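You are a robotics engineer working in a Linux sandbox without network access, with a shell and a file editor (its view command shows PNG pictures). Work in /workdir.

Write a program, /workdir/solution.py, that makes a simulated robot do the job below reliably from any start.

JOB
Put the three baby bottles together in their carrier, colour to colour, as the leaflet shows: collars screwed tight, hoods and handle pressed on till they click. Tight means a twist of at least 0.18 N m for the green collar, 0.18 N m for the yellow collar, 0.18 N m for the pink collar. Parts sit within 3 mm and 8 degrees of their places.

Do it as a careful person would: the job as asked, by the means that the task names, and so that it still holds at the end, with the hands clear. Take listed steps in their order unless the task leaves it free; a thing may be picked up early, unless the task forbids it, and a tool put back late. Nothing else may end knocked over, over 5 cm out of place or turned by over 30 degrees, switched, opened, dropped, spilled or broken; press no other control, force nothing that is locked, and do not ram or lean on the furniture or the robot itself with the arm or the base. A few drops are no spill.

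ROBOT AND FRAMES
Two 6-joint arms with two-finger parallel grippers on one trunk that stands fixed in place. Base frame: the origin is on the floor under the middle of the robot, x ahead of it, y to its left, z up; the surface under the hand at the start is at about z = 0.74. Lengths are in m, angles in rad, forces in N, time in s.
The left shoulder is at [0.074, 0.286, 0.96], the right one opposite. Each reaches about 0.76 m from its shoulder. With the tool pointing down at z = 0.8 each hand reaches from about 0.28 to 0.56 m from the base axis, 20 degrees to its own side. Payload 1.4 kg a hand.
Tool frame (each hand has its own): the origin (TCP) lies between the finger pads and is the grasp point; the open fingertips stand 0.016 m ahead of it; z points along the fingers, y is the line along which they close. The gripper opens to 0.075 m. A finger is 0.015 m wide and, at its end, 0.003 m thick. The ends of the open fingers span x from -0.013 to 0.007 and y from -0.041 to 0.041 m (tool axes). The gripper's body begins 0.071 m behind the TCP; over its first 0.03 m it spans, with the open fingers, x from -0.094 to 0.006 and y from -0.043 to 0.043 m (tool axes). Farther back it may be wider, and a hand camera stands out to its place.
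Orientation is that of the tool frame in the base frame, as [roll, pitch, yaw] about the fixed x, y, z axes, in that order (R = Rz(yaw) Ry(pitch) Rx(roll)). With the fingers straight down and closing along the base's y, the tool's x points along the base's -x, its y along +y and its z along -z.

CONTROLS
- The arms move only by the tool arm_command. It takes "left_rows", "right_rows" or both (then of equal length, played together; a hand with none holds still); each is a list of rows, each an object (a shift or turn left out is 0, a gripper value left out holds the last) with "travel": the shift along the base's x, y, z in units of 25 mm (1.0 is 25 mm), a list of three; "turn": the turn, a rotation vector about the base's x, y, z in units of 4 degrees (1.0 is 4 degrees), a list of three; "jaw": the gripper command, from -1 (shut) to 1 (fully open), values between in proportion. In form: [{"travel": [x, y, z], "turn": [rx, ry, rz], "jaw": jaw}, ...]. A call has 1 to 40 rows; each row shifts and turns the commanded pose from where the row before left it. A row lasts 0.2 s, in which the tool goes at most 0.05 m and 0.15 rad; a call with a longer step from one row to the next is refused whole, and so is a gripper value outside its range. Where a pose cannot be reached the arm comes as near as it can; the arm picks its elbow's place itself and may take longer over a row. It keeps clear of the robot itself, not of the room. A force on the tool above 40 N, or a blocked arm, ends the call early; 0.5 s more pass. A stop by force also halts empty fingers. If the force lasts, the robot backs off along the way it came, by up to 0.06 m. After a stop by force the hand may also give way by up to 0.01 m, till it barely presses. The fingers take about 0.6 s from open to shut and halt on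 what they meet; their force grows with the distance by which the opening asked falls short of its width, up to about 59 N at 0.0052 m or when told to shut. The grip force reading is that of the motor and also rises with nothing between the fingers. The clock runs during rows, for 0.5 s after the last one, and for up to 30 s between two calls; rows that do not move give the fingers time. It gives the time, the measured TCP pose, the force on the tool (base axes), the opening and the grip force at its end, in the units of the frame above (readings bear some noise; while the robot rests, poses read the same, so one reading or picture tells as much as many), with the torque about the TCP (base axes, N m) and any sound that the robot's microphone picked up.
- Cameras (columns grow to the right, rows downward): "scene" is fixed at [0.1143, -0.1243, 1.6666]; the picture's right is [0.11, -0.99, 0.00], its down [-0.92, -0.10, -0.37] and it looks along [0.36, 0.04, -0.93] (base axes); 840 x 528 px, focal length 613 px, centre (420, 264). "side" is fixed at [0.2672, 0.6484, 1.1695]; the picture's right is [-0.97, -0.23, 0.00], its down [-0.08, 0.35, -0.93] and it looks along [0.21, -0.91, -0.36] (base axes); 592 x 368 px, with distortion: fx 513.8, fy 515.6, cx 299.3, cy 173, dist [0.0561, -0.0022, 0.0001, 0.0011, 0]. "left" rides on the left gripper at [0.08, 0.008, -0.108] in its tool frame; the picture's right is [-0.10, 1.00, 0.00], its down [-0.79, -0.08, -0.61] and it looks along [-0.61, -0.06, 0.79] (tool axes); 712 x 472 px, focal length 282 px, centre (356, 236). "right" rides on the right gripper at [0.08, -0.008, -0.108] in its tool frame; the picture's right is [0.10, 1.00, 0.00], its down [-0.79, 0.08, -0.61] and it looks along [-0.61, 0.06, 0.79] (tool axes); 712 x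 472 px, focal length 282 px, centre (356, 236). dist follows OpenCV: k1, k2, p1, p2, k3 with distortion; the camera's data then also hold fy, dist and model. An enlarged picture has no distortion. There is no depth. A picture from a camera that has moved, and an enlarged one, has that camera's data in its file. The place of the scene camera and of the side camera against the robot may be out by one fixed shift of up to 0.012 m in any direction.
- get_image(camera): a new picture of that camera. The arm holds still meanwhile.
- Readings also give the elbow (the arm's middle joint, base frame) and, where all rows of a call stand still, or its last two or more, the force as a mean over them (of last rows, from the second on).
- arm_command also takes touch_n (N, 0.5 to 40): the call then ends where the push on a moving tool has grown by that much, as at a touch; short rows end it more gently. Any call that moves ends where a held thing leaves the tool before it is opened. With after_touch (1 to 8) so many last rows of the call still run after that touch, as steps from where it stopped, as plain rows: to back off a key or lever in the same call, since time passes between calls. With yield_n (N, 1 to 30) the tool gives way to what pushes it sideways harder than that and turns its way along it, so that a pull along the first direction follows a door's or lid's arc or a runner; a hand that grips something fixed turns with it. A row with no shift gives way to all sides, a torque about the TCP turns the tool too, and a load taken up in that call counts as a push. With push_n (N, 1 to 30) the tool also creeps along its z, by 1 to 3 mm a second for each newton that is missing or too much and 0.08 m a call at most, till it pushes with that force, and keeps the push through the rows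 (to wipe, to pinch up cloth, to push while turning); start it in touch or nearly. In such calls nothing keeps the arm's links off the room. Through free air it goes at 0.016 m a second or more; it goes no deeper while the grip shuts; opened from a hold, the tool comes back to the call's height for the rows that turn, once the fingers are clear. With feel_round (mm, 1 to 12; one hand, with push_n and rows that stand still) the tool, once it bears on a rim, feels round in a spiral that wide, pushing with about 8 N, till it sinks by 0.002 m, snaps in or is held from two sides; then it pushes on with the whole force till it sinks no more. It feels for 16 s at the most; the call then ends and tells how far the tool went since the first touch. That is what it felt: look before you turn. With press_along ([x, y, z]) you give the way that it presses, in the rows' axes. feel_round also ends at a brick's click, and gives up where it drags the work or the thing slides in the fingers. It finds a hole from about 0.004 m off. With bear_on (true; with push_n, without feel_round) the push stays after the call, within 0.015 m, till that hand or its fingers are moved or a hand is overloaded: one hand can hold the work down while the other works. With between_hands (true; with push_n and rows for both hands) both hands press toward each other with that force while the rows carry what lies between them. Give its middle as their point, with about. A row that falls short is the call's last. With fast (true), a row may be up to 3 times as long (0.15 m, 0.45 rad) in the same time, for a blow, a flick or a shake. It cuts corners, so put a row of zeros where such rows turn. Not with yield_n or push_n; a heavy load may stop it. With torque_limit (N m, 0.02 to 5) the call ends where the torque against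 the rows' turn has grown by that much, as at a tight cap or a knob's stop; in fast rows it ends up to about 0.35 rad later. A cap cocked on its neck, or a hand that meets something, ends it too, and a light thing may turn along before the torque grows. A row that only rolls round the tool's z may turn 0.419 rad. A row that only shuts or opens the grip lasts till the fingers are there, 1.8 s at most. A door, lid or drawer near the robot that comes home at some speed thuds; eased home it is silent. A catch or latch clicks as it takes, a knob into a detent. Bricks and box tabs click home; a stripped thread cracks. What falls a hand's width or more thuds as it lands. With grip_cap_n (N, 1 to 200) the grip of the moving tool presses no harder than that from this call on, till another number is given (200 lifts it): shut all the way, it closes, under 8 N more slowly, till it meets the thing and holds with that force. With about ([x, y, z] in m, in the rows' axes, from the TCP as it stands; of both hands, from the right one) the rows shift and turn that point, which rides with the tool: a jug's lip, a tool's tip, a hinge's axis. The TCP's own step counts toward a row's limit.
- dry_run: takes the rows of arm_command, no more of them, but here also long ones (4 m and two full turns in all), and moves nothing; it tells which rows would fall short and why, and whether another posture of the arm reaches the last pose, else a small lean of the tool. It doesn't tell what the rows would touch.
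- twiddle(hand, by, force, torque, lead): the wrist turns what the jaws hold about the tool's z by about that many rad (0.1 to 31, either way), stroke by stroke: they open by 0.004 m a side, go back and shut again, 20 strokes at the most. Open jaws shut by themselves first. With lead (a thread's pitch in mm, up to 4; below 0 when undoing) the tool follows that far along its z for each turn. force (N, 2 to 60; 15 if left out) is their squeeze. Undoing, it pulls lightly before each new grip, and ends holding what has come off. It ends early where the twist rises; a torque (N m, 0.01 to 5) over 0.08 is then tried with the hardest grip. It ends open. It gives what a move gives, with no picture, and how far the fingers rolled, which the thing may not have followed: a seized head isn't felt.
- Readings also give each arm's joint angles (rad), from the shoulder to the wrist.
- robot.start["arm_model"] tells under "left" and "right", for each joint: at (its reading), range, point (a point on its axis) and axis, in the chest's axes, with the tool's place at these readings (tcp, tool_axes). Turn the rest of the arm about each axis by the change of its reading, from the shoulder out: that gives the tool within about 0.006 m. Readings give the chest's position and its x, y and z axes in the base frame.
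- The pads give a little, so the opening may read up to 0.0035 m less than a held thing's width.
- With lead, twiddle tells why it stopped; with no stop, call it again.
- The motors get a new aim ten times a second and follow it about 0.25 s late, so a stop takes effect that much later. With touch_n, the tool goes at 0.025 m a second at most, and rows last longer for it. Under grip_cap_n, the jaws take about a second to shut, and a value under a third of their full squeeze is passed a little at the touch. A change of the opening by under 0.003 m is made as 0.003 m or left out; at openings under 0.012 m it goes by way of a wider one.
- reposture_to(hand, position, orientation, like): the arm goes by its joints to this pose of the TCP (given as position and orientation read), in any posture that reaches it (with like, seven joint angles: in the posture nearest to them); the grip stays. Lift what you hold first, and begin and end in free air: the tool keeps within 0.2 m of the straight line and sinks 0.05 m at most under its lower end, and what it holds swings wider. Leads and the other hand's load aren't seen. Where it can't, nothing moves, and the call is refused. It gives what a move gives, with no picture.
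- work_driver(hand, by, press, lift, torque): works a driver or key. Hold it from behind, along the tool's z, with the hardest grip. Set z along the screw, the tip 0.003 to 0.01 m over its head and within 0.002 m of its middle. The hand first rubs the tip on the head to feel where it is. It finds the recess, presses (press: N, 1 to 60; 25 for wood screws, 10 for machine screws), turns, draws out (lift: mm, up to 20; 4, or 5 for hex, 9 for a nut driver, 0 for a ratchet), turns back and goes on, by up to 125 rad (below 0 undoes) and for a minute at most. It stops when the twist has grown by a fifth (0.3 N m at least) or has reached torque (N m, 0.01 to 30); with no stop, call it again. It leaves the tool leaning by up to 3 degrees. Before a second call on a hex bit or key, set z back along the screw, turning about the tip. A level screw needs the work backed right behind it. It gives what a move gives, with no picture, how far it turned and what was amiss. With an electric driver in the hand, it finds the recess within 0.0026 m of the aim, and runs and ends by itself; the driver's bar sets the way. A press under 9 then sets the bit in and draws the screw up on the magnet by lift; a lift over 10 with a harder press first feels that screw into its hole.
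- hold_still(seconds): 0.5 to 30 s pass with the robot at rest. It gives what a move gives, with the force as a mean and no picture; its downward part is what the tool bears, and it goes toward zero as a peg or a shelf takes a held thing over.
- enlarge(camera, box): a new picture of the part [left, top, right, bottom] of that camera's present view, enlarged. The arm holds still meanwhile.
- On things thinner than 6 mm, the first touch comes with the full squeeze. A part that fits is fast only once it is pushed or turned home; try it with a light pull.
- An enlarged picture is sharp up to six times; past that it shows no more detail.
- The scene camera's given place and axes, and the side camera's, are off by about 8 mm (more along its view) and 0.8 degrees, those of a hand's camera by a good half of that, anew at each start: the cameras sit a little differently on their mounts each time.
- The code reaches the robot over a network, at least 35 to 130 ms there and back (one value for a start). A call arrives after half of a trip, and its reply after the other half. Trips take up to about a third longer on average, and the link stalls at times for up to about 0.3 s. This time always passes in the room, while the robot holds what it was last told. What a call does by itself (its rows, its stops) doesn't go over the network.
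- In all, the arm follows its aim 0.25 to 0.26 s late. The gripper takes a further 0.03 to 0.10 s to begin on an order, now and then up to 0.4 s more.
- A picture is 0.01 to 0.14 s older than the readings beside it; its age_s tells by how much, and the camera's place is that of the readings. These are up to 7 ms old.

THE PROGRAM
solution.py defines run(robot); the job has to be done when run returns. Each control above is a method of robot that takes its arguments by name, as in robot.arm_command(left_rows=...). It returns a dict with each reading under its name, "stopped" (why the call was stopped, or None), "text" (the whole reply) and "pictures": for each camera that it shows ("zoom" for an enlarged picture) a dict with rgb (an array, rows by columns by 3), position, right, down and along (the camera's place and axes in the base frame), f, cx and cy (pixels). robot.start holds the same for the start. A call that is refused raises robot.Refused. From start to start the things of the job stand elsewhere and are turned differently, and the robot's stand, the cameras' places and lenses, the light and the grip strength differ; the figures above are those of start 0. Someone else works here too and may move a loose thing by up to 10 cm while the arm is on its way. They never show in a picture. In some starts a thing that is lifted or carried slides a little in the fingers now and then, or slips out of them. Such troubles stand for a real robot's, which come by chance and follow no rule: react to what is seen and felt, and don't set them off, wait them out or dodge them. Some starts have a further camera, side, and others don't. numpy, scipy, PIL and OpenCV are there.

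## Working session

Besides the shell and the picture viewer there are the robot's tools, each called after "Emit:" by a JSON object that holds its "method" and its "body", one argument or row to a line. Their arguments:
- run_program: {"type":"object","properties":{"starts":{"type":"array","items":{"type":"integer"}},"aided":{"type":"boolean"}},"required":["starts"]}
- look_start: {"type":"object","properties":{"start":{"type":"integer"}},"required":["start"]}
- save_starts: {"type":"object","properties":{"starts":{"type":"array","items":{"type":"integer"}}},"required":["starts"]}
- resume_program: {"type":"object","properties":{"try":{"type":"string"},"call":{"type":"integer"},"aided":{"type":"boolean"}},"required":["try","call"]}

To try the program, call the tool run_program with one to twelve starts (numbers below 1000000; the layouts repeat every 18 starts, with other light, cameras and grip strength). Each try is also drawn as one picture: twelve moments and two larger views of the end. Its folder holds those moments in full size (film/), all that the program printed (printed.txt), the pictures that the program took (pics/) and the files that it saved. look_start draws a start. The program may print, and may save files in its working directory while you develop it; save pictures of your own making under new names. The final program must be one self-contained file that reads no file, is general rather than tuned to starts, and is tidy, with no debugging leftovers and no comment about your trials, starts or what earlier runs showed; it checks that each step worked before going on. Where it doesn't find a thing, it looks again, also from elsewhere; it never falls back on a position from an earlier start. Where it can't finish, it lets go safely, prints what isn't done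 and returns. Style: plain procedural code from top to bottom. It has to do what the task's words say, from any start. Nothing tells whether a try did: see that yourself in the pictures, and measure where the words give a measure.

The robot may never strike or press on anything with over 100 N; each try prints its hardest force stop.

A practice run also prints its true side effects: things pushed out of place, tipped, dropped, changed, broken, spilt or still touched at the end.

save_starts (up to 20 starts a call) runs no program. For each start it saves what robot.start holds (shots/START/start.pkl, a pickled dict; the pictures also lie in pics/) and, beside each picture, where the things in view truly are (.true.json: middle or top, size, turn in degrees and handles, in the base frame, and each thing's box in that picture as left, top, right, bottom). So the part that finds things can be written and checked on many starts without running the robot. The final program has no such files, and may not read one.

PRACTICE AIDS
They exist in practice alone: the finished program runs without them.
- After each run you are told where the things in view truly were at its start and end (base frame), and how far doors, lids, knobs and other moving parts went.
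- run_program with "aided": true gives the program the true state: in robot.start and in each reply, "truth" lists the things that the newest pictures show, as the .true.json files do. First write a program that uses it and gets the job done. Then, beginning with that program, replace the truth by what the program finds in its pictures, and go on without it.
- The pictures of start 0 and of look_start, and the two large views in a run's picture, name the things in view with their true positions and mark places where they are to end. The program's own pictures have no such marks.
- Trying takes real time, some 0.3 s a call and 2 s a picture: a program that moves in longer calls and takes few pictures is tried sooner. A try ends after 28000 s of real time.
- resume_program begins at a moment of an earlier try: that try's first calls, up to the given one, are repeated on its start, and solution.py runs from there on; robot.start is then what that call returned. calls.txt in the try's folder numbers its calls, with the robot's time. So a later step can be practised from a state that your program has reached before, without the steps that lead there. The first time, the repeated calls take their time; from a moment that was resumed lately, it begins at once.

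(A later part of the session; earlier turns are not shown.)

```bash
cd /workdir; cat src/c_estimate.py
```

```text
from b_shapes import *
# ---------------------------------------------------------------- the running estimate
# One Kalman filter holds the errors of both arms, of the cameras' mounts and of every part's pose.

JITTER = np.array([4, 3, 3, 4, 4, 4]) * 1e-3
ARM_ERRORS = np.r_[0.015, 0.03, 0.03, 0.05, 0.03, 0.03,      # joint offsets
                   0, 0.002, 0.004, 0.015, 0.015, 0,         # sag for each N m of load
                   JITTER,                                   # play, which changes as a joint moves
                   0.012, 0.012, 0.012, 0.015, 0.015, 0]     # place and lean of the arm's base
MOUNT_ERRORS = {'scene': [0.008, 0.008, 0.014, 0.012, 0.012, 0.012], 'left': [0.004, 0.004, 0.006, 0.005, 0.005, 0.005]}
MOUNT_ERRORS['right'] = MOUNT_ERRORS['left']

# a finger in mm: tool x, distance from its inner face, tool z
FINGER_OUTSIDE = np.array([(6.5, 0, 16.5), (6.5, 2.7, 16.5), (6.5, 7.5, -10.4), (6.5, 20.8, -42)]) * MM
FINGER_INSIDE = np.array([(-4.6, 0, 16), (-13, 0, 8), (-26, 0.5, -8), (-40, 1.9, -20)]) * MM
# its cross-sections: tool z, x of the back edge, thickness
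FINGER_SLICES = np.array([(16.5, -5, 2.7), (8, -13, 4.3), (-10.4, -29, 7.5), (-48, -80, 23.5), (-62, -94, 23.5)]) * MM


def new_slot(sigmas):
    """Adds unknowns to the estimate and gives their place in it."""
    size, count = len(job['x']), len(sigmas)
    job['x'], job['P'] = np.pad(job['x'], (0, count)), np.pad(job['P'], (0, count))
    job['P'][size:, size:] = np.diag(np.square(sigmas))
    return slice(size, size + count)


def camera_pose(picture):
    axes = np.array([picture['right'], picture['down'], picture['along']]).T
    return pose(picture['position'], Rotation.from_matrix(axes).as_matrix())


def start_estimate():
    job.update(x=np.zeros(0), P=np.zeros((0, 0)), parts=[], mount={})
    job['arm slot'] = {hand: new_slot(ARM_ERRORS) for hand in HANDS}
    job['mount slot'] = {camera: new_slot(sigmas) for camera, sigmas in MOUNT_ERRORS.items()}
    for camera in MOUNT_ERRORS:
        picture = job['robot'].get_image(camera=camera)['pictures'][camera]
        carrier = read_pose(camera) if camera in HANDS else np.eye(4)
        job['mount'][camera] = {'T': inverse(carrier) @ camera_pose(picture), 'f': picture['f'], 'white': white_of(picture['rgb']),
                                'centre': np.array([picture['cx'], picture['cy']]), 'size': np.array(picture['rgb'].shape[1::-1])}


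def hand_frame(hand, reading=None):
    """The true tool pose for a reading, and how it depends on the unknowns. With no hand, the base frame."""
    J = np.zeros((6, len(job['x'])))
    if hand not in HANDS:
        return np.eye(4), J
    reading = read_pose(hand) if reading is None else reading
    arm, slot = posture(hand, reading), job['arm slot'][hand]
    joints = np.c_[np.eye(6), np.diag(gravity_load(arm)), np.eye(6)]
    base = adjoint(pose(arm_base(hand)))
    errors = job['x'][slot]
    J[:, slot] = np.c_[joint_twists(arm).T @ joints, base]
    return screw(base @ errors[18:]) @ turned_by(arm, joints @ errors[:18], reading), J


def tool_pose(hand):
    return hand_frame(hand)[0]


def reading_for(hand, T):
    """What the arm reads when its tool truly is at T."""
    reading = T
    for _ in range(3):
        reading = reading @ inverse(hand_frame(hand, reading)[0]) @ T
    return reading


def all_frames():
    return {holder: hand_frame(holder) for holder in HANDS + (None,)}


def riding(frame, local, slot):
    """Pose and dependence on the unknowns of something that rides on a frame."""
    T, J = frame[0] @ local @ screw(job['x'][slot]), frame[1].copy()
    J[:, slot] += adjoint(T)
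    return T, J


def part_frame(part, frames=None):
    return riding(frames[part['holder']] if frames else hand_frame(part['holder']), part['local'], part['slot'])


def part_pose(part):
    return part_frame(part)[0]


def camera_frame(camera, frames=None):
    frame = frames[camera if camera in HANDS else None] if frames else hand_frame(camera)
    return riding(frame, job['mount'][camera]['T'], job['mount slot'][camera])


def add_part(kind, colour, T, sigmas, holder=None):
    """A new part; its pieces are (shape, colour, foot in the part's frame)."""
    if kind == 'carrier':
        pieces = [('ring', tint, foot) for tint, foot in RING_AT.items()] + [('peg', 'white', PEG_AT)]
    else:
        pieces = [(kind, 'pale ' + colour if kind in ('bottle', 'hood') else colour, np.zeros(3))] if kind in SHAPES else []
    return {'slot': new_slot(sigmas), 'kind': kind, 'colour': colour, 'name': f'{colour} {kind}', 'pieces': pieces,
            'holder': holder, 'local': T, 'loose': True, 'seen': 0, 'fit': 0.0, 'guesses': []}


def loosen(part, sigmas):
    """Allows for the part having shifted and turned along its own axes."""
    job['P'][part['slot'], part['slot']] += np.diag(np.square(sigmas))


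def put_at(part, T, sigmas):
    """Forgets what was known of a part's pose and takes it to be at T."""
    slot = part['slot']
    job['x'][slot] = job['P'][slot] = job['P'][:, slot] = 0
    part.update(holder=None, local=T)
    loosen(part, sigmas)


def pass_to(part, holder):
    """From now on the part rides on this hand or, with None, stays where it is."""
    T, J = part_frame(part)
    carrier, carrier_J = hand_frame(holder)
    change = np.eye(len(job['x']))
    change[part['slot']] = adjoint(inverse(T)) @ (J - carrier_J)
    job['P'] = change @ job['P'] @ change.T
    job['x'][part['slot']] = 0
    part.update(holder=holder, local=inverse(carrier) @ T)


def measure(J, miss, sigmas):
    """Takes in that J times the unknowns' errors equals miss."""
    gain = np.linalg.solve(J @ job['P'] @ J.T + np.diag(np.square(sigmas)), J @ job['P']).T
    job['x'] = job['x'] + gain @ miss
    job['P'] = job['P'] - gain @ J @ job['P']
    job['P'] = (job['P'] + job['P'].T) / 2


def stands_at(part, height):
    """Takes in that a part stands upright with its foot at this height."""
    T, J = part_frame(part)
    measure((adjoint(pose(-T[:3, 3])) @ J)[2:5], np.r_[height - T[2, 3], np.cross(T[:3, 2], UP)[:2]], [0.2 * MM, 0.002, 0.002])


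def joints_moved(hand, angles):
    """Forgets the play of each joint as far as it has turned."""
    kept = np.exp(-np.sqrt(abs(angles) / 0.3))
    index = job['arm slot'][hand].start + 12 + np.arange(6)
    job['x'][index] *= kept
    job['P'][index] *= kept[:, None]
    job['P'][:, index] *= kept
    job['P'][index, index] += JITTER ** 2 * (1 - kept ** 2)


# ---------------------------------------------------------------- fitting the estimate to a picture

def slab_corners(i):
    return np.array([(x, y, z) for z, back, thick in FINGER_SLICES[i:i + 2] for x in (back, 6.5 * MM) for y in (0, thick)])


FINGER_HULLS = [ConvexHull(slab_corners(i)).equations for i in range(len(FINGER_SLICES) - 1)]
PALM_HULL = ConvexHull([(x, y, z) for x in (-0.094, 0.009) for y in (-0.048, 0.048) for z in (-0.056, -0.1)]).equations


def hull_covers(hull, points, eye):
    at_eye, at_point = hull[:, :3] @ eye + hull[:, 3] - 0.6 * MM, points @ hull[:, :3].T + hull[:, 3] - 0.6 * MM
    crossing = at_eye / np.where(abs(at_eye - at_point) < 1e-9, 1e-9, at_eye - at_point)
    enter = np.where(at_eye > 0, np.where(at_point > 0, 2, crossing), 0).max(1)
    return enter < np.where((at_eye <= 0) & (at_point > 0), crossing, 1).min(1)


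def hands_cover(frames, points, eye):
    """Which points the grippers hide from the eye."""
    hidden = np.zeros(len(points), bool)
    for hand in HANDS:
        local = apply(inverse(frames[hand][0]), np.r_[[eye], points])
        hidden |= hull_covers(PALM_HULL, local[1:], local[0])
        for sign in (-1, 1):
            finger = local * [1, sign, 1] - [0, opening(hand) / 2, 0]
            for hull in FINGER_HULLS:
                hidden |= hull_covers(hull, finger[1:], finger[0])
    return hidden


def finger_outline(hand):
    rows = []
    for sign in (-1, 1):
        for corners, outward, counts in ((FINGER_OUTSIDE, [0, sign, 1], (3, 14, 16)), (FINGER_INSIDE, [-0.3, -sign, 0], (4, 8, 6))):
            corners = (corners + [0, opening(hand) / 2, 0]) * [1, sign, 1]
            for start, end, count in zip(corners, corners[1:], counts):
                points = np.linspace(start, end, count + 2)[1:-1]
                rows.append(np.c_[points, np.tile(np.r_[unit(end - start), outward], (count, 1))])
    rows = np.concatenate(rows)
    return {'points': rows[:, :3], 'along': rows[:, 3:6], 'outward': rows[:, 6:], 'bore': np.zeros(len(rows), bool)}


def moved(edge, T):
    return dict(edge, points=apply(T, edge['points']), along=edge['along'] @ T[:3, :3].T, outward=edge['outward'] @ T[:3, :3].T)


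def solids(frames):
    """Every piece of every part as (part, shape, colour, foot, axis)."""
    found = []
    for part in job['parts']:
        T = part_frame(part, frames)[0]
        found += [(part, SHAPES[shape], colour, apply(T, foot), T[:3, 2]) for shape, colour, foot in part['pieces']]
    return found


def visible_edges(view, part, frames, pieces, border=2):
    """The outlines of a part's pieces that the camera should see, as (colour, outline in the part's frame)."""
    if part['kind'] == 'fingers':
        return [('black', finger_outline(part['holder']))]
    T, eye = part_frame(part, frames)[0], view['T'][:3, 3]
    edges = []
    for name, colour, foot in part['pieces']:
        shape, foot, axis = SHAPES[name], apply(T, foot), T[:3, 2]
        middle = foot + axis * shape['height'] / 2
        pixel, depth = project(view, middle)
        size = np.hypot(shape['radius'], shape['height'] / 2)
        if not in_picture(view, pixel, depth, border - 1.5 * view['f'] * size / max(depth, 0.02)):
            continue
        edge = outline(shape, foot, axis, eye, max(0.8 * MM, 3 * depth / view['f']))
        if part['holder'] and name in SOFT_WIDTHS and len(part['pieces']) == 1:
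            across = frames[part['holder']][0][:3, 1]
            squash = max(0, 1 - (opening(part['holder']) + 0.7 * MM) / SOFT_WIDTHS[name])
            for way, change in ((across, -squash), (np.cross(axis, across), 0.6 * squash)):
                edge['points'] += change * np.outer((edge['points'] - foot) @ way, way)
        edge = only(edge, in_picture(view, *project(view, edge['points']), border))
        for _, other, _, other_foot, other_axis in pieces:
            off = other_foot + other_axis * other['height'] / 2 - middle
            close = np.linalg.norm(np.cross(off, unit(eye - middle))) < size + np.hypot(other['radius'], other['height'] / 2)
            if close and len(edge['points']) and not (other is shape and np.allclose(other_foot, foot)):
                edge = only(edge, ~covers(other, other_foot, other_axis, edge['points'], eye, 0.2 * MM))
        edge = only(edge, ~hands_cover(frames, edge['points'], eye))
        if len(edge['points']) >= 4:
            edges.append((colour, moved(edge, inverse(T))))
    return edges


def colour_map(view, colour):
    if colour not in view:
        view[colour] = likeness(view['rgb'], colour)
    return view[colour]


def rough_fit(view, parts):
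    """Shifts the parts' outlines over the picture, as far as their places are in doubt, till they cover their colours."""
    frames = all_frames()
    view['T'], camera_J = camera_frame(view['camera'], frames)
    pieces = solids(frames)
    edges = [visible_edges(view, part, frames, pieces, -20) for part in parts]
    shown = [(part, edge) for part, edge in zip(parts, edges) if edge]
    for group in [[pair for pair in shown if pair[0]['holder'] is None]] + [[pair] for pair in shown]:
        outlines, slopes = [], []
        for part, edge in group:
            T, J = part_frame(part, frames)
            outlines += [(colour, moved(each, T)) for colour, each in edge]
            middle = outlines[-1][1]['points'].mean(0)
            slopes.append(misfit(view, np.array([middle, middle]), {'normals': np.eye(2), 'goal': 0})[1] @ (J - camera_J))
        if not group:
            continue
        slope = np.mean(slopes, axis=0)
        doubt = slope @ job['P'] @ slope.T
        radius = min(3.5 * np.sqrt(np.linalg.eigvalsh(doubt)[1]), 150)
        if radius < 10:
            continue
        grid = np.linspace(-radius, radius, 31)
        shifts, depth = np.stack(np.meshgrid(grid, grid), -1).reshape(-1, 2), max(2, radius / 15)
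        score, count = np.zeros(len(shifts)), 0
        for colour, edge in outlines:
            pixels, normals = (values[::2, None] for values in edge_normals(view, edge))
            inside, outside = (sample(colour_map(view, colour), pixels + sign * depth * normals + shifts) for sign in (-1, 1))
            score, count = score + (inside * (1 - outside)).sum(0), count + len(pixels)
        score = score / count - 0.012 * (shifts @ np.linalg.inv(doubt + 4 * np.eye(2)) * shifts).sum(1)
        if score.max() > 0.25 and count >= 10:
            measure(slope, shifts[score.argmax()], [1 + depth] * 2)
            frames = all_frames()
            view['T'], camera_J = camera_frame(view['camera'], frames)


def model_error(view, T):
    """How far one picture can mislead about a part's pose, as a twist's covariance."""
    ray = T[:3, 3] - view['T'][:3, 3]
    distance, ray = np.linalg.norm(ray), unit(ray)
    error = np.diag([(0.1 * MM + 0.15 * distance / view['f']) ** 2] * 3 + [0.004 ** 2] * 3)
    error[:3, :3] += np.outer(ray, ray) * (0.005 * distance) ** 2
    A = adjoint(pose(T[:3, 3]))
    return A @ error @ A.T


def fine_fit(view, parts, x0, reaches):
    """Draws the outlines onto the picture's edges. Gives the new covariance and notes how well each part fits."""
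    P, count = job['P'], len(parts)
    blocks = [slice(6 * i, 6 * i + 6) for i in range(count)]
    slack = np.zeros(6 * count)
    frames = all_frames()
    view['T'], camera_J = camera_frame(view['camera'], frames)
    for number, reach in enumerate(reaches):
        if number % 2 == 0:
            pieces = solids(frames)
            edges = [visible_edges(view, part, frames, pieces) for part in parts]
        matches = []
        for part, block, edge in zip(parts, blocks, edges):
            T = screw(slack[block]) @ part_frame(part, frames)[0]
            matches.append([dict(match_edges(view, moved(each, T), colour, reach), points=each['points']) for colour, each in edge])
        for spread in reach * np.array([0.5, 0.3, 0.2]):
            M, H, S = np.zeros((6 * count, len(x0))), np.zeros((6 * count, 6 * count)), np.zeros((6 * count, 6 * count))
            pull = np.zeros(6 * count)
            for part, block, found in zip(parts, blocks, matches):
                T, J = part_frame(part, frames)
                M[block], S[block, block] = J - camera_J, model_error(view, T)
                tolerance = 1 + 0.2 * MM * view['f'] / np.linalg.norm(T[:3, 3] - view['T'][:3, 3])
                scale = max(spread, 0.6 * tolerance)
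                part['seen'] = good = 0
                for match in found:
                    miss, slope = misfit(view, apply(screw(slack[block]) @ T, match['points']), match)
                    weight = match['weight'] / (1 + (miss / scale) ** 2) ** 2 / (2 * scale) ** 2
                    H[block, block] += slope.T @ (slope * weight[:, None])
                    pull[block] += slope.T @ (weight * miss)
                    part['seen'] += len(miss)
                    good += ((abs(miss) < tolerance) & (match['weight'] > 0.3)).sum()
                part['fit'] = good / max(part['seen'], 1)
            system = np.eye(6 * count) + H @ (M @ P @ M.T + S)
            share = np.linalg.solve(system, pull + H @ (M @ (job['x'] - x0) + slack))
            job['x'], slack = x0 + P @ M.T @ share, S @ share
            frames = all_frames()
            view['T'], camera_J = camera_frame(view['camera'], frames)
    P = P - P @ M.T @ np.linalg.solve(system, H @ M @ P)
    return (P + P.T) / 2


def observe(view, parts, rough=True):
    """Updates the estimate from a picture; parts that don't fit it are left out."""
    x0, P0 = job['x'].copy(), job['P']
    for part in parts:
        part.update(seen=0, fit=0.0)
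    if rough:
        rough_fit(view, parts)
    job['P'] = P0
    frames = all_frames()
    pieces, view['T'] = solids(frames), camera_frame(view['camera'], frames)[0]
    parts = [part for part in parts if visible_edges(view, part, frames, pieces)]
    reaches = (12, 8, 5, 3) if rough else (5, 3)
    while parts:
        P = fine_fit(view, parts, x0, reaches)
        fitting = [part for part in parts if part['fit'] > 0.5 and part['seen'] >= 12]
        if len(fitting) == len(parts):
            job['P'] = P
            return
        parts, reaches = fitting, (4,)
    job['x'] = x0


def take_picture(camera, box=None):
    """A picture, or an enlarged part of it."""
    if box is None:
        picture = job['robot'].get_image(camera=camera)['pictures'][camera]
    else:
        picture = job['robot'].enlarge(camera=camera, box=np.ravel(box).tolist())['pictures']['zoom']
    white = job['mount'][camera]['white']
    return {'camera': camera, 'T': camera_frame(camera)[0], 'f': picture['f'], 'centre': np.array([picture['cx'], picture['cy']]) - 0.5,
            'rgb': np.minimum(picture['rgb'] / (255 * white), 1 / white.max()).astype(np.float32)}


def close_up(camera, middle, reach):
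    """A picture that shows all within reach of a point, as large as it can."""
    mount = job['mount'][camera]
    pixel, depth = project(dict(mount, T=camera_frame(camera)[0]), middle)
    half = mount['size'] / 2 * np.clip(2 * mount['f'] * reach / max(depth, 0.02) / mount['size'][1], 1 / 6, 1)
    centre = np.clip(pixel, half, mount['size'] - half)
    return take_picture(camera, [centre - half, centre + half])


def sharp_picture(camera):
    """The camera's whole view, put together from four enlarged quarters."""
    width, height = job['mount'][camera]['size'] / 2
    tiles = [[take_picture(camera, [x, y, x + width, y + height]) for x in (0, width)] for y in (0, height)]
    return dict(tiles[0][0], rgb=np.vstack([np.hstack([tile['rgb'] for tile in row]) for row in tiles]))
```

```bash
cd /workdir; cat src/d_motion.py src/e_room.py
```

```text
from c_estimate import *
# ---------------------------------------------------------------- moving a hand

STIFFNESS = np.array([80.0, 80, 80, 10, 10, 10])       # N m for each radian that a joint trails its command
STICTION = np.array([3, 13, 8, 8, 7, 6]) * 1e-3        # how far it trails before it moves


def trail(hand):
    """By how much each joint trails its command."""
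    return posture(hand, job['aim'][hand])['angles'] - posture(hand, read_pose(hand))['angles']


def take_reply(reply):
    """Keeps the estimate and the commanded poses in step with what a call has done."""
    before = {hand: posture(hand, read_pose(hand))['angles'] for hand in HANDS}
    job['reply'] = reply
    for hand in HANDS:
        joints_moved(hand, posture(hand, read_pose(hand))['angles'] - before[hand])
    job['clicks'] += str(reply.get('heard', '')).count('click')
    if reply['stopped'] or 'heard' in reply or 'short' in reply['text']: dev('REPLY', reply['stopped'], reply.get('heard'), [l[:150] for l in reply['text'].splitlines() if 'short' in l])  # DEV
    return reply['stopped'] or ('out of reach' if 'out of reach' in reply['text'] else None)


def rows_through(hand, aims):
    """Rows that take the command through these poses, in the whole steps that the arm counts in."""
    rows = []
    for aim in aims:
        for goal in line(job['aim'][hand], aim, 0.0495, 0.148):
            T = job['aim'][hand]
            shift, turn = np.round(goal[:3, 3] - T[:3, 3], 4), np.round(rotvec(goal[:3, :3] @ T[:3, :3].T), 3)
            job['aim'][hand] = pose(T[:3, 3] + shift, rot(turn) @ T[:3, :3])
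            rows.append({'travel': (shift / 0.025).tolist(), 'turn': (turn / (4 * DEG)).tolist()})
    return rows


def command(hand, aims, jaw=None, **options):
    """Sends the hand's command through these poses. Gives why it was stopped, or None."""
    rows = rows_through(hand, aims)
    if jaw is not None:
        rows[0]['jaw'] = jaw
    for first in range(0, len(rows), 40):
        stopped = take_reply(job['robot'].arm_command(**{hand + '_rows': rows[first:first + 40]}, **options))
        if stopped:
            for each in HANDS if job['reply']['stopped'] else [hand]:
                job['aim'][each] = read_pose(each)
            return stopped
    return None


def move(hand, goals, step=0.03, push=None, **options):
    """Goes through true tool poses in straight lines, leading each joint by as much as it will trail.
    With push, a twist's counterpart (force, torque about the origin), the hand bears on what it meets."""
    path = [read_pose(hand)]
    for goal in goals:
        path += list(line(path[-1], reading_for(hand, goal), step, min(0.135, 4 * step)))
    arms = [posture(hand, T) for T in path]
    lead = np.clip(trail(hand) - job['droop'][hand] - job['bearing'][hand], -STICTION, STICTION)
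    aims = []
    for before, arm, T in zip(arms, arms[1:], path[1:]):
        turn = arm['angles'] - before['angles']
        lead = np.clip(lead + np.sign(turn) * np.maximum(abs(turn) - 0.0008, 0) * STICTION / 0.004, -STICTION, STICTION)
        bearing = np.zeros(6) if push is None else joint_twists(arm) @ push / STIFFNESS
        aims.append(turned_by(arm, job['droop'][hand] + lead + bearing, T))
    stopped = command(hand, aims, **options)
    job['bearing'][hand] = bearing * (not stopped)
    if push is None and not stopped:
        lag = trail(hand) - job['droop'][hand]
        job['droop'][hand] = np.clip(job['droop'][hand] + lag - np.clip(lag, -STICTION, STICTION), -0.03, 0.03)
    return stopped


def pressing(point, force, torque=0.0):
    """A push straight down through a point, with a torque about the upright."""
    return np.r_[-force * UP, np.cross(point, -force * UP) + torque * UP]


def settle(hand, goal, tolerance, tries=6):
    """Corrects the tool's place in free air till it is within tolerance of the goal."""
    for _ in range(tries):
        T = tool_pose(hand)
        miss = (goal[:3, 3] - T[:3, 3]) * [1, 1, 0.7]
        if np.linalg.norm(miss) < tolerance and np.linalg.norm(rotvec(goal[:3, :3] @ T[:3, :3].T)) < 0.02:
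            return True
        move(hand, [goal], 0.01)
    return False


def jaw_for(width):
    return float(np.clip(width / 0.0375 - 1, -1, 1))


def set_jaws(hand, width, **options):
    return command(hand, [job['aim'][hand]], jaw_for(width), **options)


def start_job(robot):
    job.update(robot=robot, reply=robot.start, clicks=0)
    job['aim'] = {hand: read_pose(hand) for hand in HANDS}
    job['droop'] = {hand: np.zeros(6) for hand in HANDS}
    job['bearing'] = {hand: np.zeros(6) for hand in HANDS}
    start_estimate()


def creep(hand, goal):
    """Comes down onto the goal with the four big joints all sliding, which is how they stop most evenly."""
    arm = posture(hand, read_pose(hand))
    way = np.sign(posture(hand, raised(read_pose(hand), 0.01))['angles'] - arm['angles'])
    back = np.r_[1, way[1:4], 0, 0] * [0.006, 0.018, 0.02, 0.02, 0, 0]
    want = posture(hand, reading_for(hand, goal))['angles']  # DEV
    move(hand, [turned_by(arm, back, goal), turned_by(arm, back / 3, goal), turned_by(arm, back / 6, goal), goal], 0.003)
    dev('  creep', hand, np.round(want, 2).tolist(), 'miss', np.round((posture(hand, read_pose(hand))['angles'] - want) * 1e3, 1).tolist(), 'trail', np.round(trail(hand) * 1e3, 1).tolist(), quiet=True)  # DEV
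    job['droop'][hand] += 0.4 * abs(np.sign(back)) * (trail(hand) - job['droop'][hand] + np.sign(back) * STICTION)


def home_in(hand, goal, point):
    """Brings a point of the tool to where it lies at the goal, with nudges of the joints that move most finely."""
    for _ in range(9):
        T = tool_pose(hand)
        miss = apply(goal, point) - apply(T, point)
        aside = np.linalg.norm(miss[:2])
        dev('  home', miss * 1e3, quiet=True)  # DEV
        if abs(miss[2]) > 0.0016 or aside > 0.0028 or np.linalg.norm(rotvec(goal[:3, :3] @ T[:3, :3].T)) > 0.045:
            creep(hand, raised(goal, 0.0008))
        elif aside > 0.0004:
            arm = posture(hand, read_pose(hand))
            slopes = np.cross(arm['axes'], apply(T, point) - arm['points'])[:, :2]
            joints = [0 if abs(miss[:2] @ unit(slopes[0])) > 0.0009 else 5, 3]
            turn = np.zeros(6)
            turn[joints] = np.clip(0.8 * np.linalg.lstsq(slopes[joints].T, miss[:2])[0], -0.015, 0.015)
            command(hand, [tool_at(hand, posture(hand, job['aim'][hand])['angles'] + turn)])
        else:
            return
from d_motion import *
# ---------------------------------------------------------------- room for the hands

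AMPLE = 0.05                                     # no gap needs to be wider
PLATE_HALF = np.array([0.115, 0.0525, PLATE])
WORK_HALF_WIDTH = 0.6


def block(xs, ys, zs):
    return np.array(list(itertools.product(xs, ys, zs))) * MM


def skin(corners, spacing):
    """Points spread over the skin of a convex body."""
    points = []
    for a, b, c in corners[ConvexHull(corners).simplices]:
        count = int(2 * max(np.linalg.norm([a - b, b - c, c - a], axis=1)) / spacing) + 1
        points += [a + (b - a) * i / count + (c - a) * j / count for i in range(count + 1) for j in range(count + 1 - i)]
    points = np.r_[corners, points]
    return points[np.union1d(np.unique(np.floor(points / spacing), axis=0, return_index=True)[1], np.arange(len(corners)))]


FINGER = np.concatenate([skin(slab_corners(i), spacing * MM) for i, spacing in enumerate((6, 9, 14, 18))])
BODY = np.concatenate([skin(block((-94, 7), (-46, 46), (-66, -101)), 20 * MM),      # palm
                       skin(block((-76, -12), (-32, 32), (-101, -140)), 30 * MM),   # motor
                       skin(block((-96, 8), (-48, 48), (-140, -215)), 34 * MM),     # wrist
                       skin(block((-12, 72), (-12, 12), (-116, -132)), 20 * MM),    # camera's stalk
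                       skin(block((70, 106), (-23, 23), (-101, -137)), 16 * MM)])   # camera


def hand_points(width):
    finger = FINGER + [0, width / 2, 0]
    return np.r_[BODY, finger, finger * [1, -1, 1]]


def part_points(part):
    """Points over a part's skin, in its own frame."""
    circle = np.array([level(angle) for angle in np.arange(0, 360, 30) * DEG] + [np.zeros(3)])
    points = []
    for name, _, foot in part['pieces']:
        shape = SHAPES[name]
        for i in np.linspace(0, len(shape['radii']) - 1, int(shape['height'] / 0.008) + 2).astype(int):
            points.append(foot + shape['radii'][i] * circle + shape['heights'][i] * UP)
    if part['kind'] == 'carrier':
        points.append(block((-1, 1), (-1, 1), (0, 1)) / MM * PLATE_HALF)
    return np.concatenate(points)


def body_of(hand, width=None):
    """Points over a hand and what it holds, in the tool's frame."""
    loads = [apply(inverse(tool_pose(hand)) @ part_pose(part), part_points(part)) for part in job['parts'] if part['holder'] == hand]
    return np.concatenate([hand_points(opening(hand) if width is None else width)] + loads)


def forearm_points(hand, poses):
    joints = posture(hand, poses)['points']
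    spine = np.r_[np.linspace(joints[:, 2], joints[:, 3], 7), joints[None, :, 4]].transpose(1, 0, 2)
    return (spine[:, :, None] + 0.05 * np.r_[np.eye(3), -np.eye(3)]).reshape(len(poses), -1, 3)


def room_for(hand, leave_out=(), alone=False, later=False):
    """What stands in a hand's way: alone, as if the other arm had gone; later, as if the carrier were full."""
    standing = [part for part in job['parts'] if part['holder'] is None and part not in leave_out]
    pieces = [piece for piece in solids(all_frames()) if piece[0] in standing]
    if later:
        pieces += [(part, SHAPES[kind], colour, foot + ON_BOTTLE.get(kind, 0) * UP, UP)
                   for part, shape, colour, foot, _ in pieces if shape is SHAPES['ring'] for kind in ('bottle', 'hood')]
    T = tool_pose(OTHER[hand])
    arm = np.r_[apply(T, body_of(OTHER[hand])), forearm_points(OTHER[hand], T[None])[0]]
    return {'hand': hand, 'pieces': pieces, 'arm': None if alone else cKDTree(arm),
            'plates': [inverse(part_pose(part)) for part in standing if part['kind'] == 'carrier']}


def gap_to_parts(room, points):
    """How far each point is from the parts."""
    flat = points.reshape(-1, 3)
    gap = np.full(len(flat), AMPLE)
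    low = np.flatnonzero(flat[:, 2] < TABLE + 0.24)
    x, y, z = flat[low].T.copy()
    for _, shape, _, foot, axis in room['pieces']:
        middle = foot + axis * shape['height'] / 2
        size = abs(axis) * shape['height'] / 2 + shape['radius'] * np.sqrt(1.001 - axis ** 2) + AMPLE
        near = low[(abs(x - middle[0]) < size[0]) & (abs(y - middle[1]) < size[1]) & (z < middle[2] + size[2])]
        height = (flat[near] - foot) @ axis
        aside = np.linalg.norm(flat[near] - foot - np.outer(height, axis), axis=1) - np.interp(height, shape['heights'], shape['bulk'])
        gap[near] = np.minimum(gap[near], np.maximum(aside, abs(height - shape['height'] / 2) - shape['height'] / 2))
    for plate in room['plates']:
        near = low[z < TABLE + AMPLE]
        gap[near] = np.minimum(gap[near], (abs(apply(plate, flat[near])) - PLATE_HALF).max(1))
    return gap.reshape(points.shape[:-1])


def survey_poses(room, poses, body):
    """For each tool pose: its gap to the parts and the other arm, and how much of it is low down beyond the kit's patch."""
    points = spread(poses, body)
    gap = gap_to_parts(room, points).min(1)
    trunk_front = 0.1 + 0.062 * ramp(points[..., 2], 1.04, 0.96)
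    gap = np.min([gap, (points[..., 0] - trunk_front).min(1), WORK_HALF_WIDTH - abs(points[..., 1]).max(1),
                  points[:, :len(BODY), 2].min(1) - TABLE], axis=0)
    if room['arm']:
        own = np.concatenate([points[:, ::3], forearm_points(room['hand'], poses)], 1)
        gap = np.minimum(gap, room['arm'].query(own, distance_upper_bound=AMPLE + 0.025)[0].min(1) - 0.025)
    outside = (points[:, ::2, :2] @ job['patch'][:, :2].T + job['patch'][:, 2]).max(-1)
    return gap, (ramp(outside, 0.005, 0.04) * ramp(points[:, ::2, 2] - TABLE, 0.26, 0.03) ** 2).mean(1)


def mark_patch():
    """Notes the patch of table that the kit covers; beyond it other things stand."""
    points = np.concatenate([apply(part_pose(part), part_points(part))[::7, :2] for part in job['parts']]).astype(np.float32)
    job['patch'] = ConvexHull(cv2.approxPolyDP(cv2.convexHull(points * 1000), 5, True)[:, 0] * MM).equations
```

```bash
cd /workdir; cat src/f_find.py
```

```text
from e_room import *
# ---------------------------------------------------------------- finding parts in a picture

TABLE_AREA = np.array([(0.17, -0.48), (0.8, 0.48)])


def rest_poses(kind):
    """The ways in which a part can rest on a level surface at height 0, upright first."""
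    shape = SHAPES[kind]
    section = np.r_[shape['points'], shape['points'] * [-1, 1]]
    poses = []
    for nr, nz, offset in sorted(np.unique(ConvexHull(section).equations.round(5), axis=0).tolist(), key=lambda face: face[1]):
        contact = section[abs(section @ [nr, nz] + offset) < 0.3 * MM] @ [-nz, nr] - nr * 0.45 * shape['height']
        if nr >= 0 and contact.min() < 1.5 * MM and contact.max() > -1.5 * MM and np.ptp(contact) > 6 * MM:
            count = 1 if nr < 0.01 else 16 + int(shape['height'] / 0.005)
            poses += [pose(-offset * UP, rot(UP * 2 * np.pi * i / count) @ turn_onto(UP, np.array([nr, 0, -nz]))) for i in range(count)]
    return poses


def scan(view, kind, tint, rest, area):
    """Slides a resting part's outline over an area of the table. Gives the best places as (score, pose)."""
    shape, axis, eye = SHAPES[kind], rest[:3, 2], view['T'][:3, 3]
    xs, ys = (np.arange(low, high, 2.5 * MM) for low, high in area.T)
    middles = np.stack(np.meshgrid(xs, ys, [TABLE + rest[2, 3] + axis[2] * shape['height'] / 2]), -1).reshape(-1, 3)
    pixels, depth = project(view, middles)
    if ('near', tint) not in view:
        view['near', tint] = cv2.resize(colour_map(view, tint), None, fx=0.25, fy=0.25, interpolation=cv2.INTER_AREA)
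    keep = in_picture(view, pixels, depth)
    middles, pixels, depth = middles[keep], pixels[keep], depth[keep]
    cells = np.unique(np.floor(middles / 0.07), axis=0, return_inverse=True)[1].ravel()
    found = []
    for cell in np.unique(cells):
        feet = middles[cells == cell] - axis * shape['height'] / 2
        scale = view['f'] / depth[cells == cell].mean()
        around = pixels[cells == cell, None] + scale * shape['radius'] * np.array([(0, 0), (0.8, 0), (-0.8, 0), (0, 0.8), (0, -0.8)])
        feet = feet[sample(view['near', tint], around / 4).mean(1) > 0.12]
        if not len(feet):
            continue
        centre = feet.mean(0)
        edge = outline(shape, centre, axis, eye, (shape['radius'] + shape['height'] / 3) / 8)
        normals = edge_normals(view, edge)[1] * max(1.5, 2 * MM * scale)
        spots = project(view, edge['points'] + (feet - centre)[:, None])[0]
        inside, outside = (sample(colour_map(view, tint), spots + sign * normals) for sign in (-1, 1))
        contrast = np.linalg.norm(sample(view['rgb'], spots - normals) - sample(view['rgb'], spots + normals), axis=2)
        border = np.where(edge['bore'], 1, 1 - (0.2 if tint == 'white' else 0.7) * outside)
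        score = (inside * border * ramp(contrast, 0.02, 0.1)).mean(1)
        found.append((score.max(), pose(feet[score.argmax()], rest[:3, :3])))
    return sorted((each for each in found if each[0] > 0.3), key=lambda each: -each[0])


def middle_of(part, T=None):
    return apply(part_pose(part) if T is None else T, UP * SHAPES[part['pieces'][0][0]]['height'] / 2)


def overlaps(part, T):
    """Whether a part at T would stand where another one is."""
    middle = middle_of(part, T)
    for other, shape, _, foot, axis in solids(all_frames()) if part['kind'] != 'carrier' else []:
        along = np.clip((middle - foot) @ axis, 0, shape['height'])
        if other is not part and np.linalg.norm(middle - foot - along * axis) < 0.6 * shape['radius'] + 0.6 * SHAPES[part['pieces'][0][0]]['radius']:
            return True
    return False


def tint_share(view, part):
    """How much of the part's expected area has its tint."""
    T, shares = part_pose(part), []
    frames = all_frames()
    for tint, edge in visible_edges(view, part, frames, solids(frames)):
        pixels, normals = edge_normals(view, moved(edge, T))
        shares += list(sample(colour_map(view, tint), (pixels - 2 * normals)[:, None])[:, 0])
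    return np.mean(shares) if shares else 0.0


def shows(part):
    """Whether the last picture bore the part out."""
    return part['fit'] > 0.5 and part['seen'] >= 12


def try_place(view, part, T, guess=False, keep=True):
    """How well a part at about T fits the picture; 0 if it doesn't. A guess may also be off in height and lean."""
    x, P, local = job['x'].copy(), job['P'].copy(), part['local']
    put_at(part, T, np.zeros(6))
    upright = adjoint(pose(np.zeros(3), T[:3, :3].T))
    doubt = [0.004, 0.004, 0.003, 0.08, 0.08, 0.08] if guess else [0.04, 0.04, 0.0003, 0.003, 0.003, 0.2]
    job['P'][part['slot'], part['slot']] = upright @ np.diag(np.square(doubt)) @ upright.T
    job['parts'].append(part)
    observe(view, [part], rough=guess)
    fit = part['fit'] * (part['fit'] > (0.62 if part['colour'] == 'white' else 0.73) and part['seen'] >= 20 and tint_share(view, part) > 0.45)
    if not (fit and keep):
        job['parts'].pop()
        job.update(x=x, P=P)
        part.update(local=local, fit=0.0)
    return fit


def carrier_places(view):
    """Poses of the carrier that two of its rings suggest."""
    rings = {tint: scan(view, 'ring', tint, pose(UP * PLATE), TABLE_AREA)[:3] for tint in COLOURS}
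    found = []
    for first, second in (('green', 'pink'), ('green', 'yellow'), ('yellow', 'pink')):
        for (score_a, A), (score_b, B) in itertools.product(rings[first], rings[second]):
            span = B[:3, 3] - A[:3, 3]
            if abs(np.linalg.norm(span) / np.linalg.norm(RING_AT[second] - RING_AT[first]) - 1) < 0.1:
                R = rot(UP * np.arctan2(span[1], span[0]))
                found.append(((score_a + score_b) / 2, pose((A + B)[:3, 3] / 2 - R @ (RING_AT[first] + RING_AT[second]) / 2, R)))
    return found


def missing():
    return [part for part in job['kit'] if part not in job['parts']]


def carried_over(T, middle, before, after):
    """Where a resting part lies that the camera saw at T, now that the camera's own place is known better."""
    eye, ray = after[:3, 3], after[:3, :3] @ before[:3, :3].T @ (middle - before[:3, 3])
    return pose(eye + ray * (middle[2] - eye[2]) / ray[2] - middle) @ T


def places_for(view, part, fallen, area):
    """Where the picture suggests that a part rests, on the table or on the carrier's plate, as (score, pose)."""
    if part['kind'] == 'carrier':
        return carrier_places(view)
    places = []
    for rest in rest_poses(part['kind'])[:None if fallen else 1]:
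        places += scan(view, *part['pieces'][0][:2], rest, area)
        if fallen and the('carrier') in job['parts']:
            plate = part_pose(the('carrier'))
            places += [(score, T) for score, T in scan(view, *part['pieces'][0][:2], raised(rest, PLATE), plate[:2, 3] + [[-0.13], [0.13]])
                       if (abs(apply(inverse(plate), middle_of(part, T))) < PLATE_HALF)[:2].all()]
    return [(score, T) for score, T in places
            if not any(name == part['name'] and np.linalg.norm(middle_of(part, T) - spot) < 0.025 for name, spot in job['mistaken'])]


def find(view, wanted, least=0.5, fallen=False, area=TABLE_AREA):
    """Seeks parts whose places aren't known; with fallen, in any way that they can lie."""
    view['T'] = before = camera_frame(view['camera'])[0]
    offers = []
    for part in {part['name']: part for part in wanted}.values():
        places = [place for place in sorted(places_for(view, part, fallen, area), key=lambda place: -place[0])[:10] if place[0] > least]
        if fallen:
            places = [(try_place(view, part, T, keep=False), T) for _, T in places if not overlaps(part, T)]
        offers += [(score, part['name'], T) for score, T in places if score]
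    for score, name, T in sorted(offers, key=lambda offer: -offer[0]):
        part = next((part for part in wanted if part['name'] == name and part not in job['parts']), None)
        if part:
            T = carried_over(T, middle_of(part, T), before, camera_frame(view['camera'])[0])
            if not overlaps(part, T):
                try_place(view, part, T)
                dev('tried', name, score, T[:3, 3], T[2, 2], part in job['parts'], quiet=True)  # DEV


def review(view):
    """Follows loose parts that aren't where the picture should show them. True if any has moved."""
    any_moved = False
    for part in [part for part in job['parts'] if part['loose'] and not part['holder'] and part['seen'] >= 20 and part['fit'] < 0.45]:
        before = part_pose(part)
        job['parts'].remove(part)
        find(view, [part], 0.6, area=before[:2, 3] + np.array([[-0.13], [0.13]]))
        if part not in job['parts']:
            job['parts'].append(part)
        elif np.linalg.norm((part_pose(part) - before)[:3, 3]) > 0.004:
            dev('MOVED', part['name'], before[:3, 3], part_pose(part)[:3, 3], view=view)  # DEV
            any_moved = True
            for rider in [rider for rider in job['parts'] if part['kind'] == 'carrier' and not rider['loose']]:
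                put_at(rider, part_pose(part) @ inverse(before) @ part_pose(rider), [0.003, 0.003, 0.0003, 0.003, 0.003, 0])
    return any_moved


def look(camera, middle=None, reach=None):
    view = take_picture(camera) if middle is None else close_up(camera, middle, reach)
    observe(view, job['parts'])
    dev(view=view, quiet=True, keep=any(part['holder'] for part in job['parts']))  # DEV
    return view


def look_at(parts, cameras, middle, reach):
    """Looks with each camera in turn. True if each of the parts was made out."""
    shown = []
    for camera in cameras:
        view = look(camera, middle, reach)
        for part in parts:
            if part['seen'] >= 30 and part['fit'] < 0.6:
                loosen(part, [0.001, 0.001, 0.001 * bool(part['holder']), 0.01, 0.01, 0.01 * (part['kind'] == 'carrier')])
                observe(view, [part])
                dev('  refit', part['name'], part['fit'], quiet=True)  # DEV
        shown += [part for part in parts if shows(part)]
    return all(part in shown for part in parts)


def list_kit():
    kinds = [('carrier', 'white'), ('handle', 'white')] + [('vent', 'blue'), ('teat', 'amber')] * 3
    kinds += itertools.product(('bottle', 'collar', 'hood'), COLOURS)
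    job['kit'] = [add_part(kind, colour, np.eye(4), np.zeros(6)) for kind, colour in kinds]
    job.update(patch=np.array([[0.0, 0.0, 1.0]]), mistaken=[], balked=[], tight=set())


def the(kind, colour=None):
    return next(part for part in job['kit'] if part['kind'] == kind and colour in (None, part['colour']))
```

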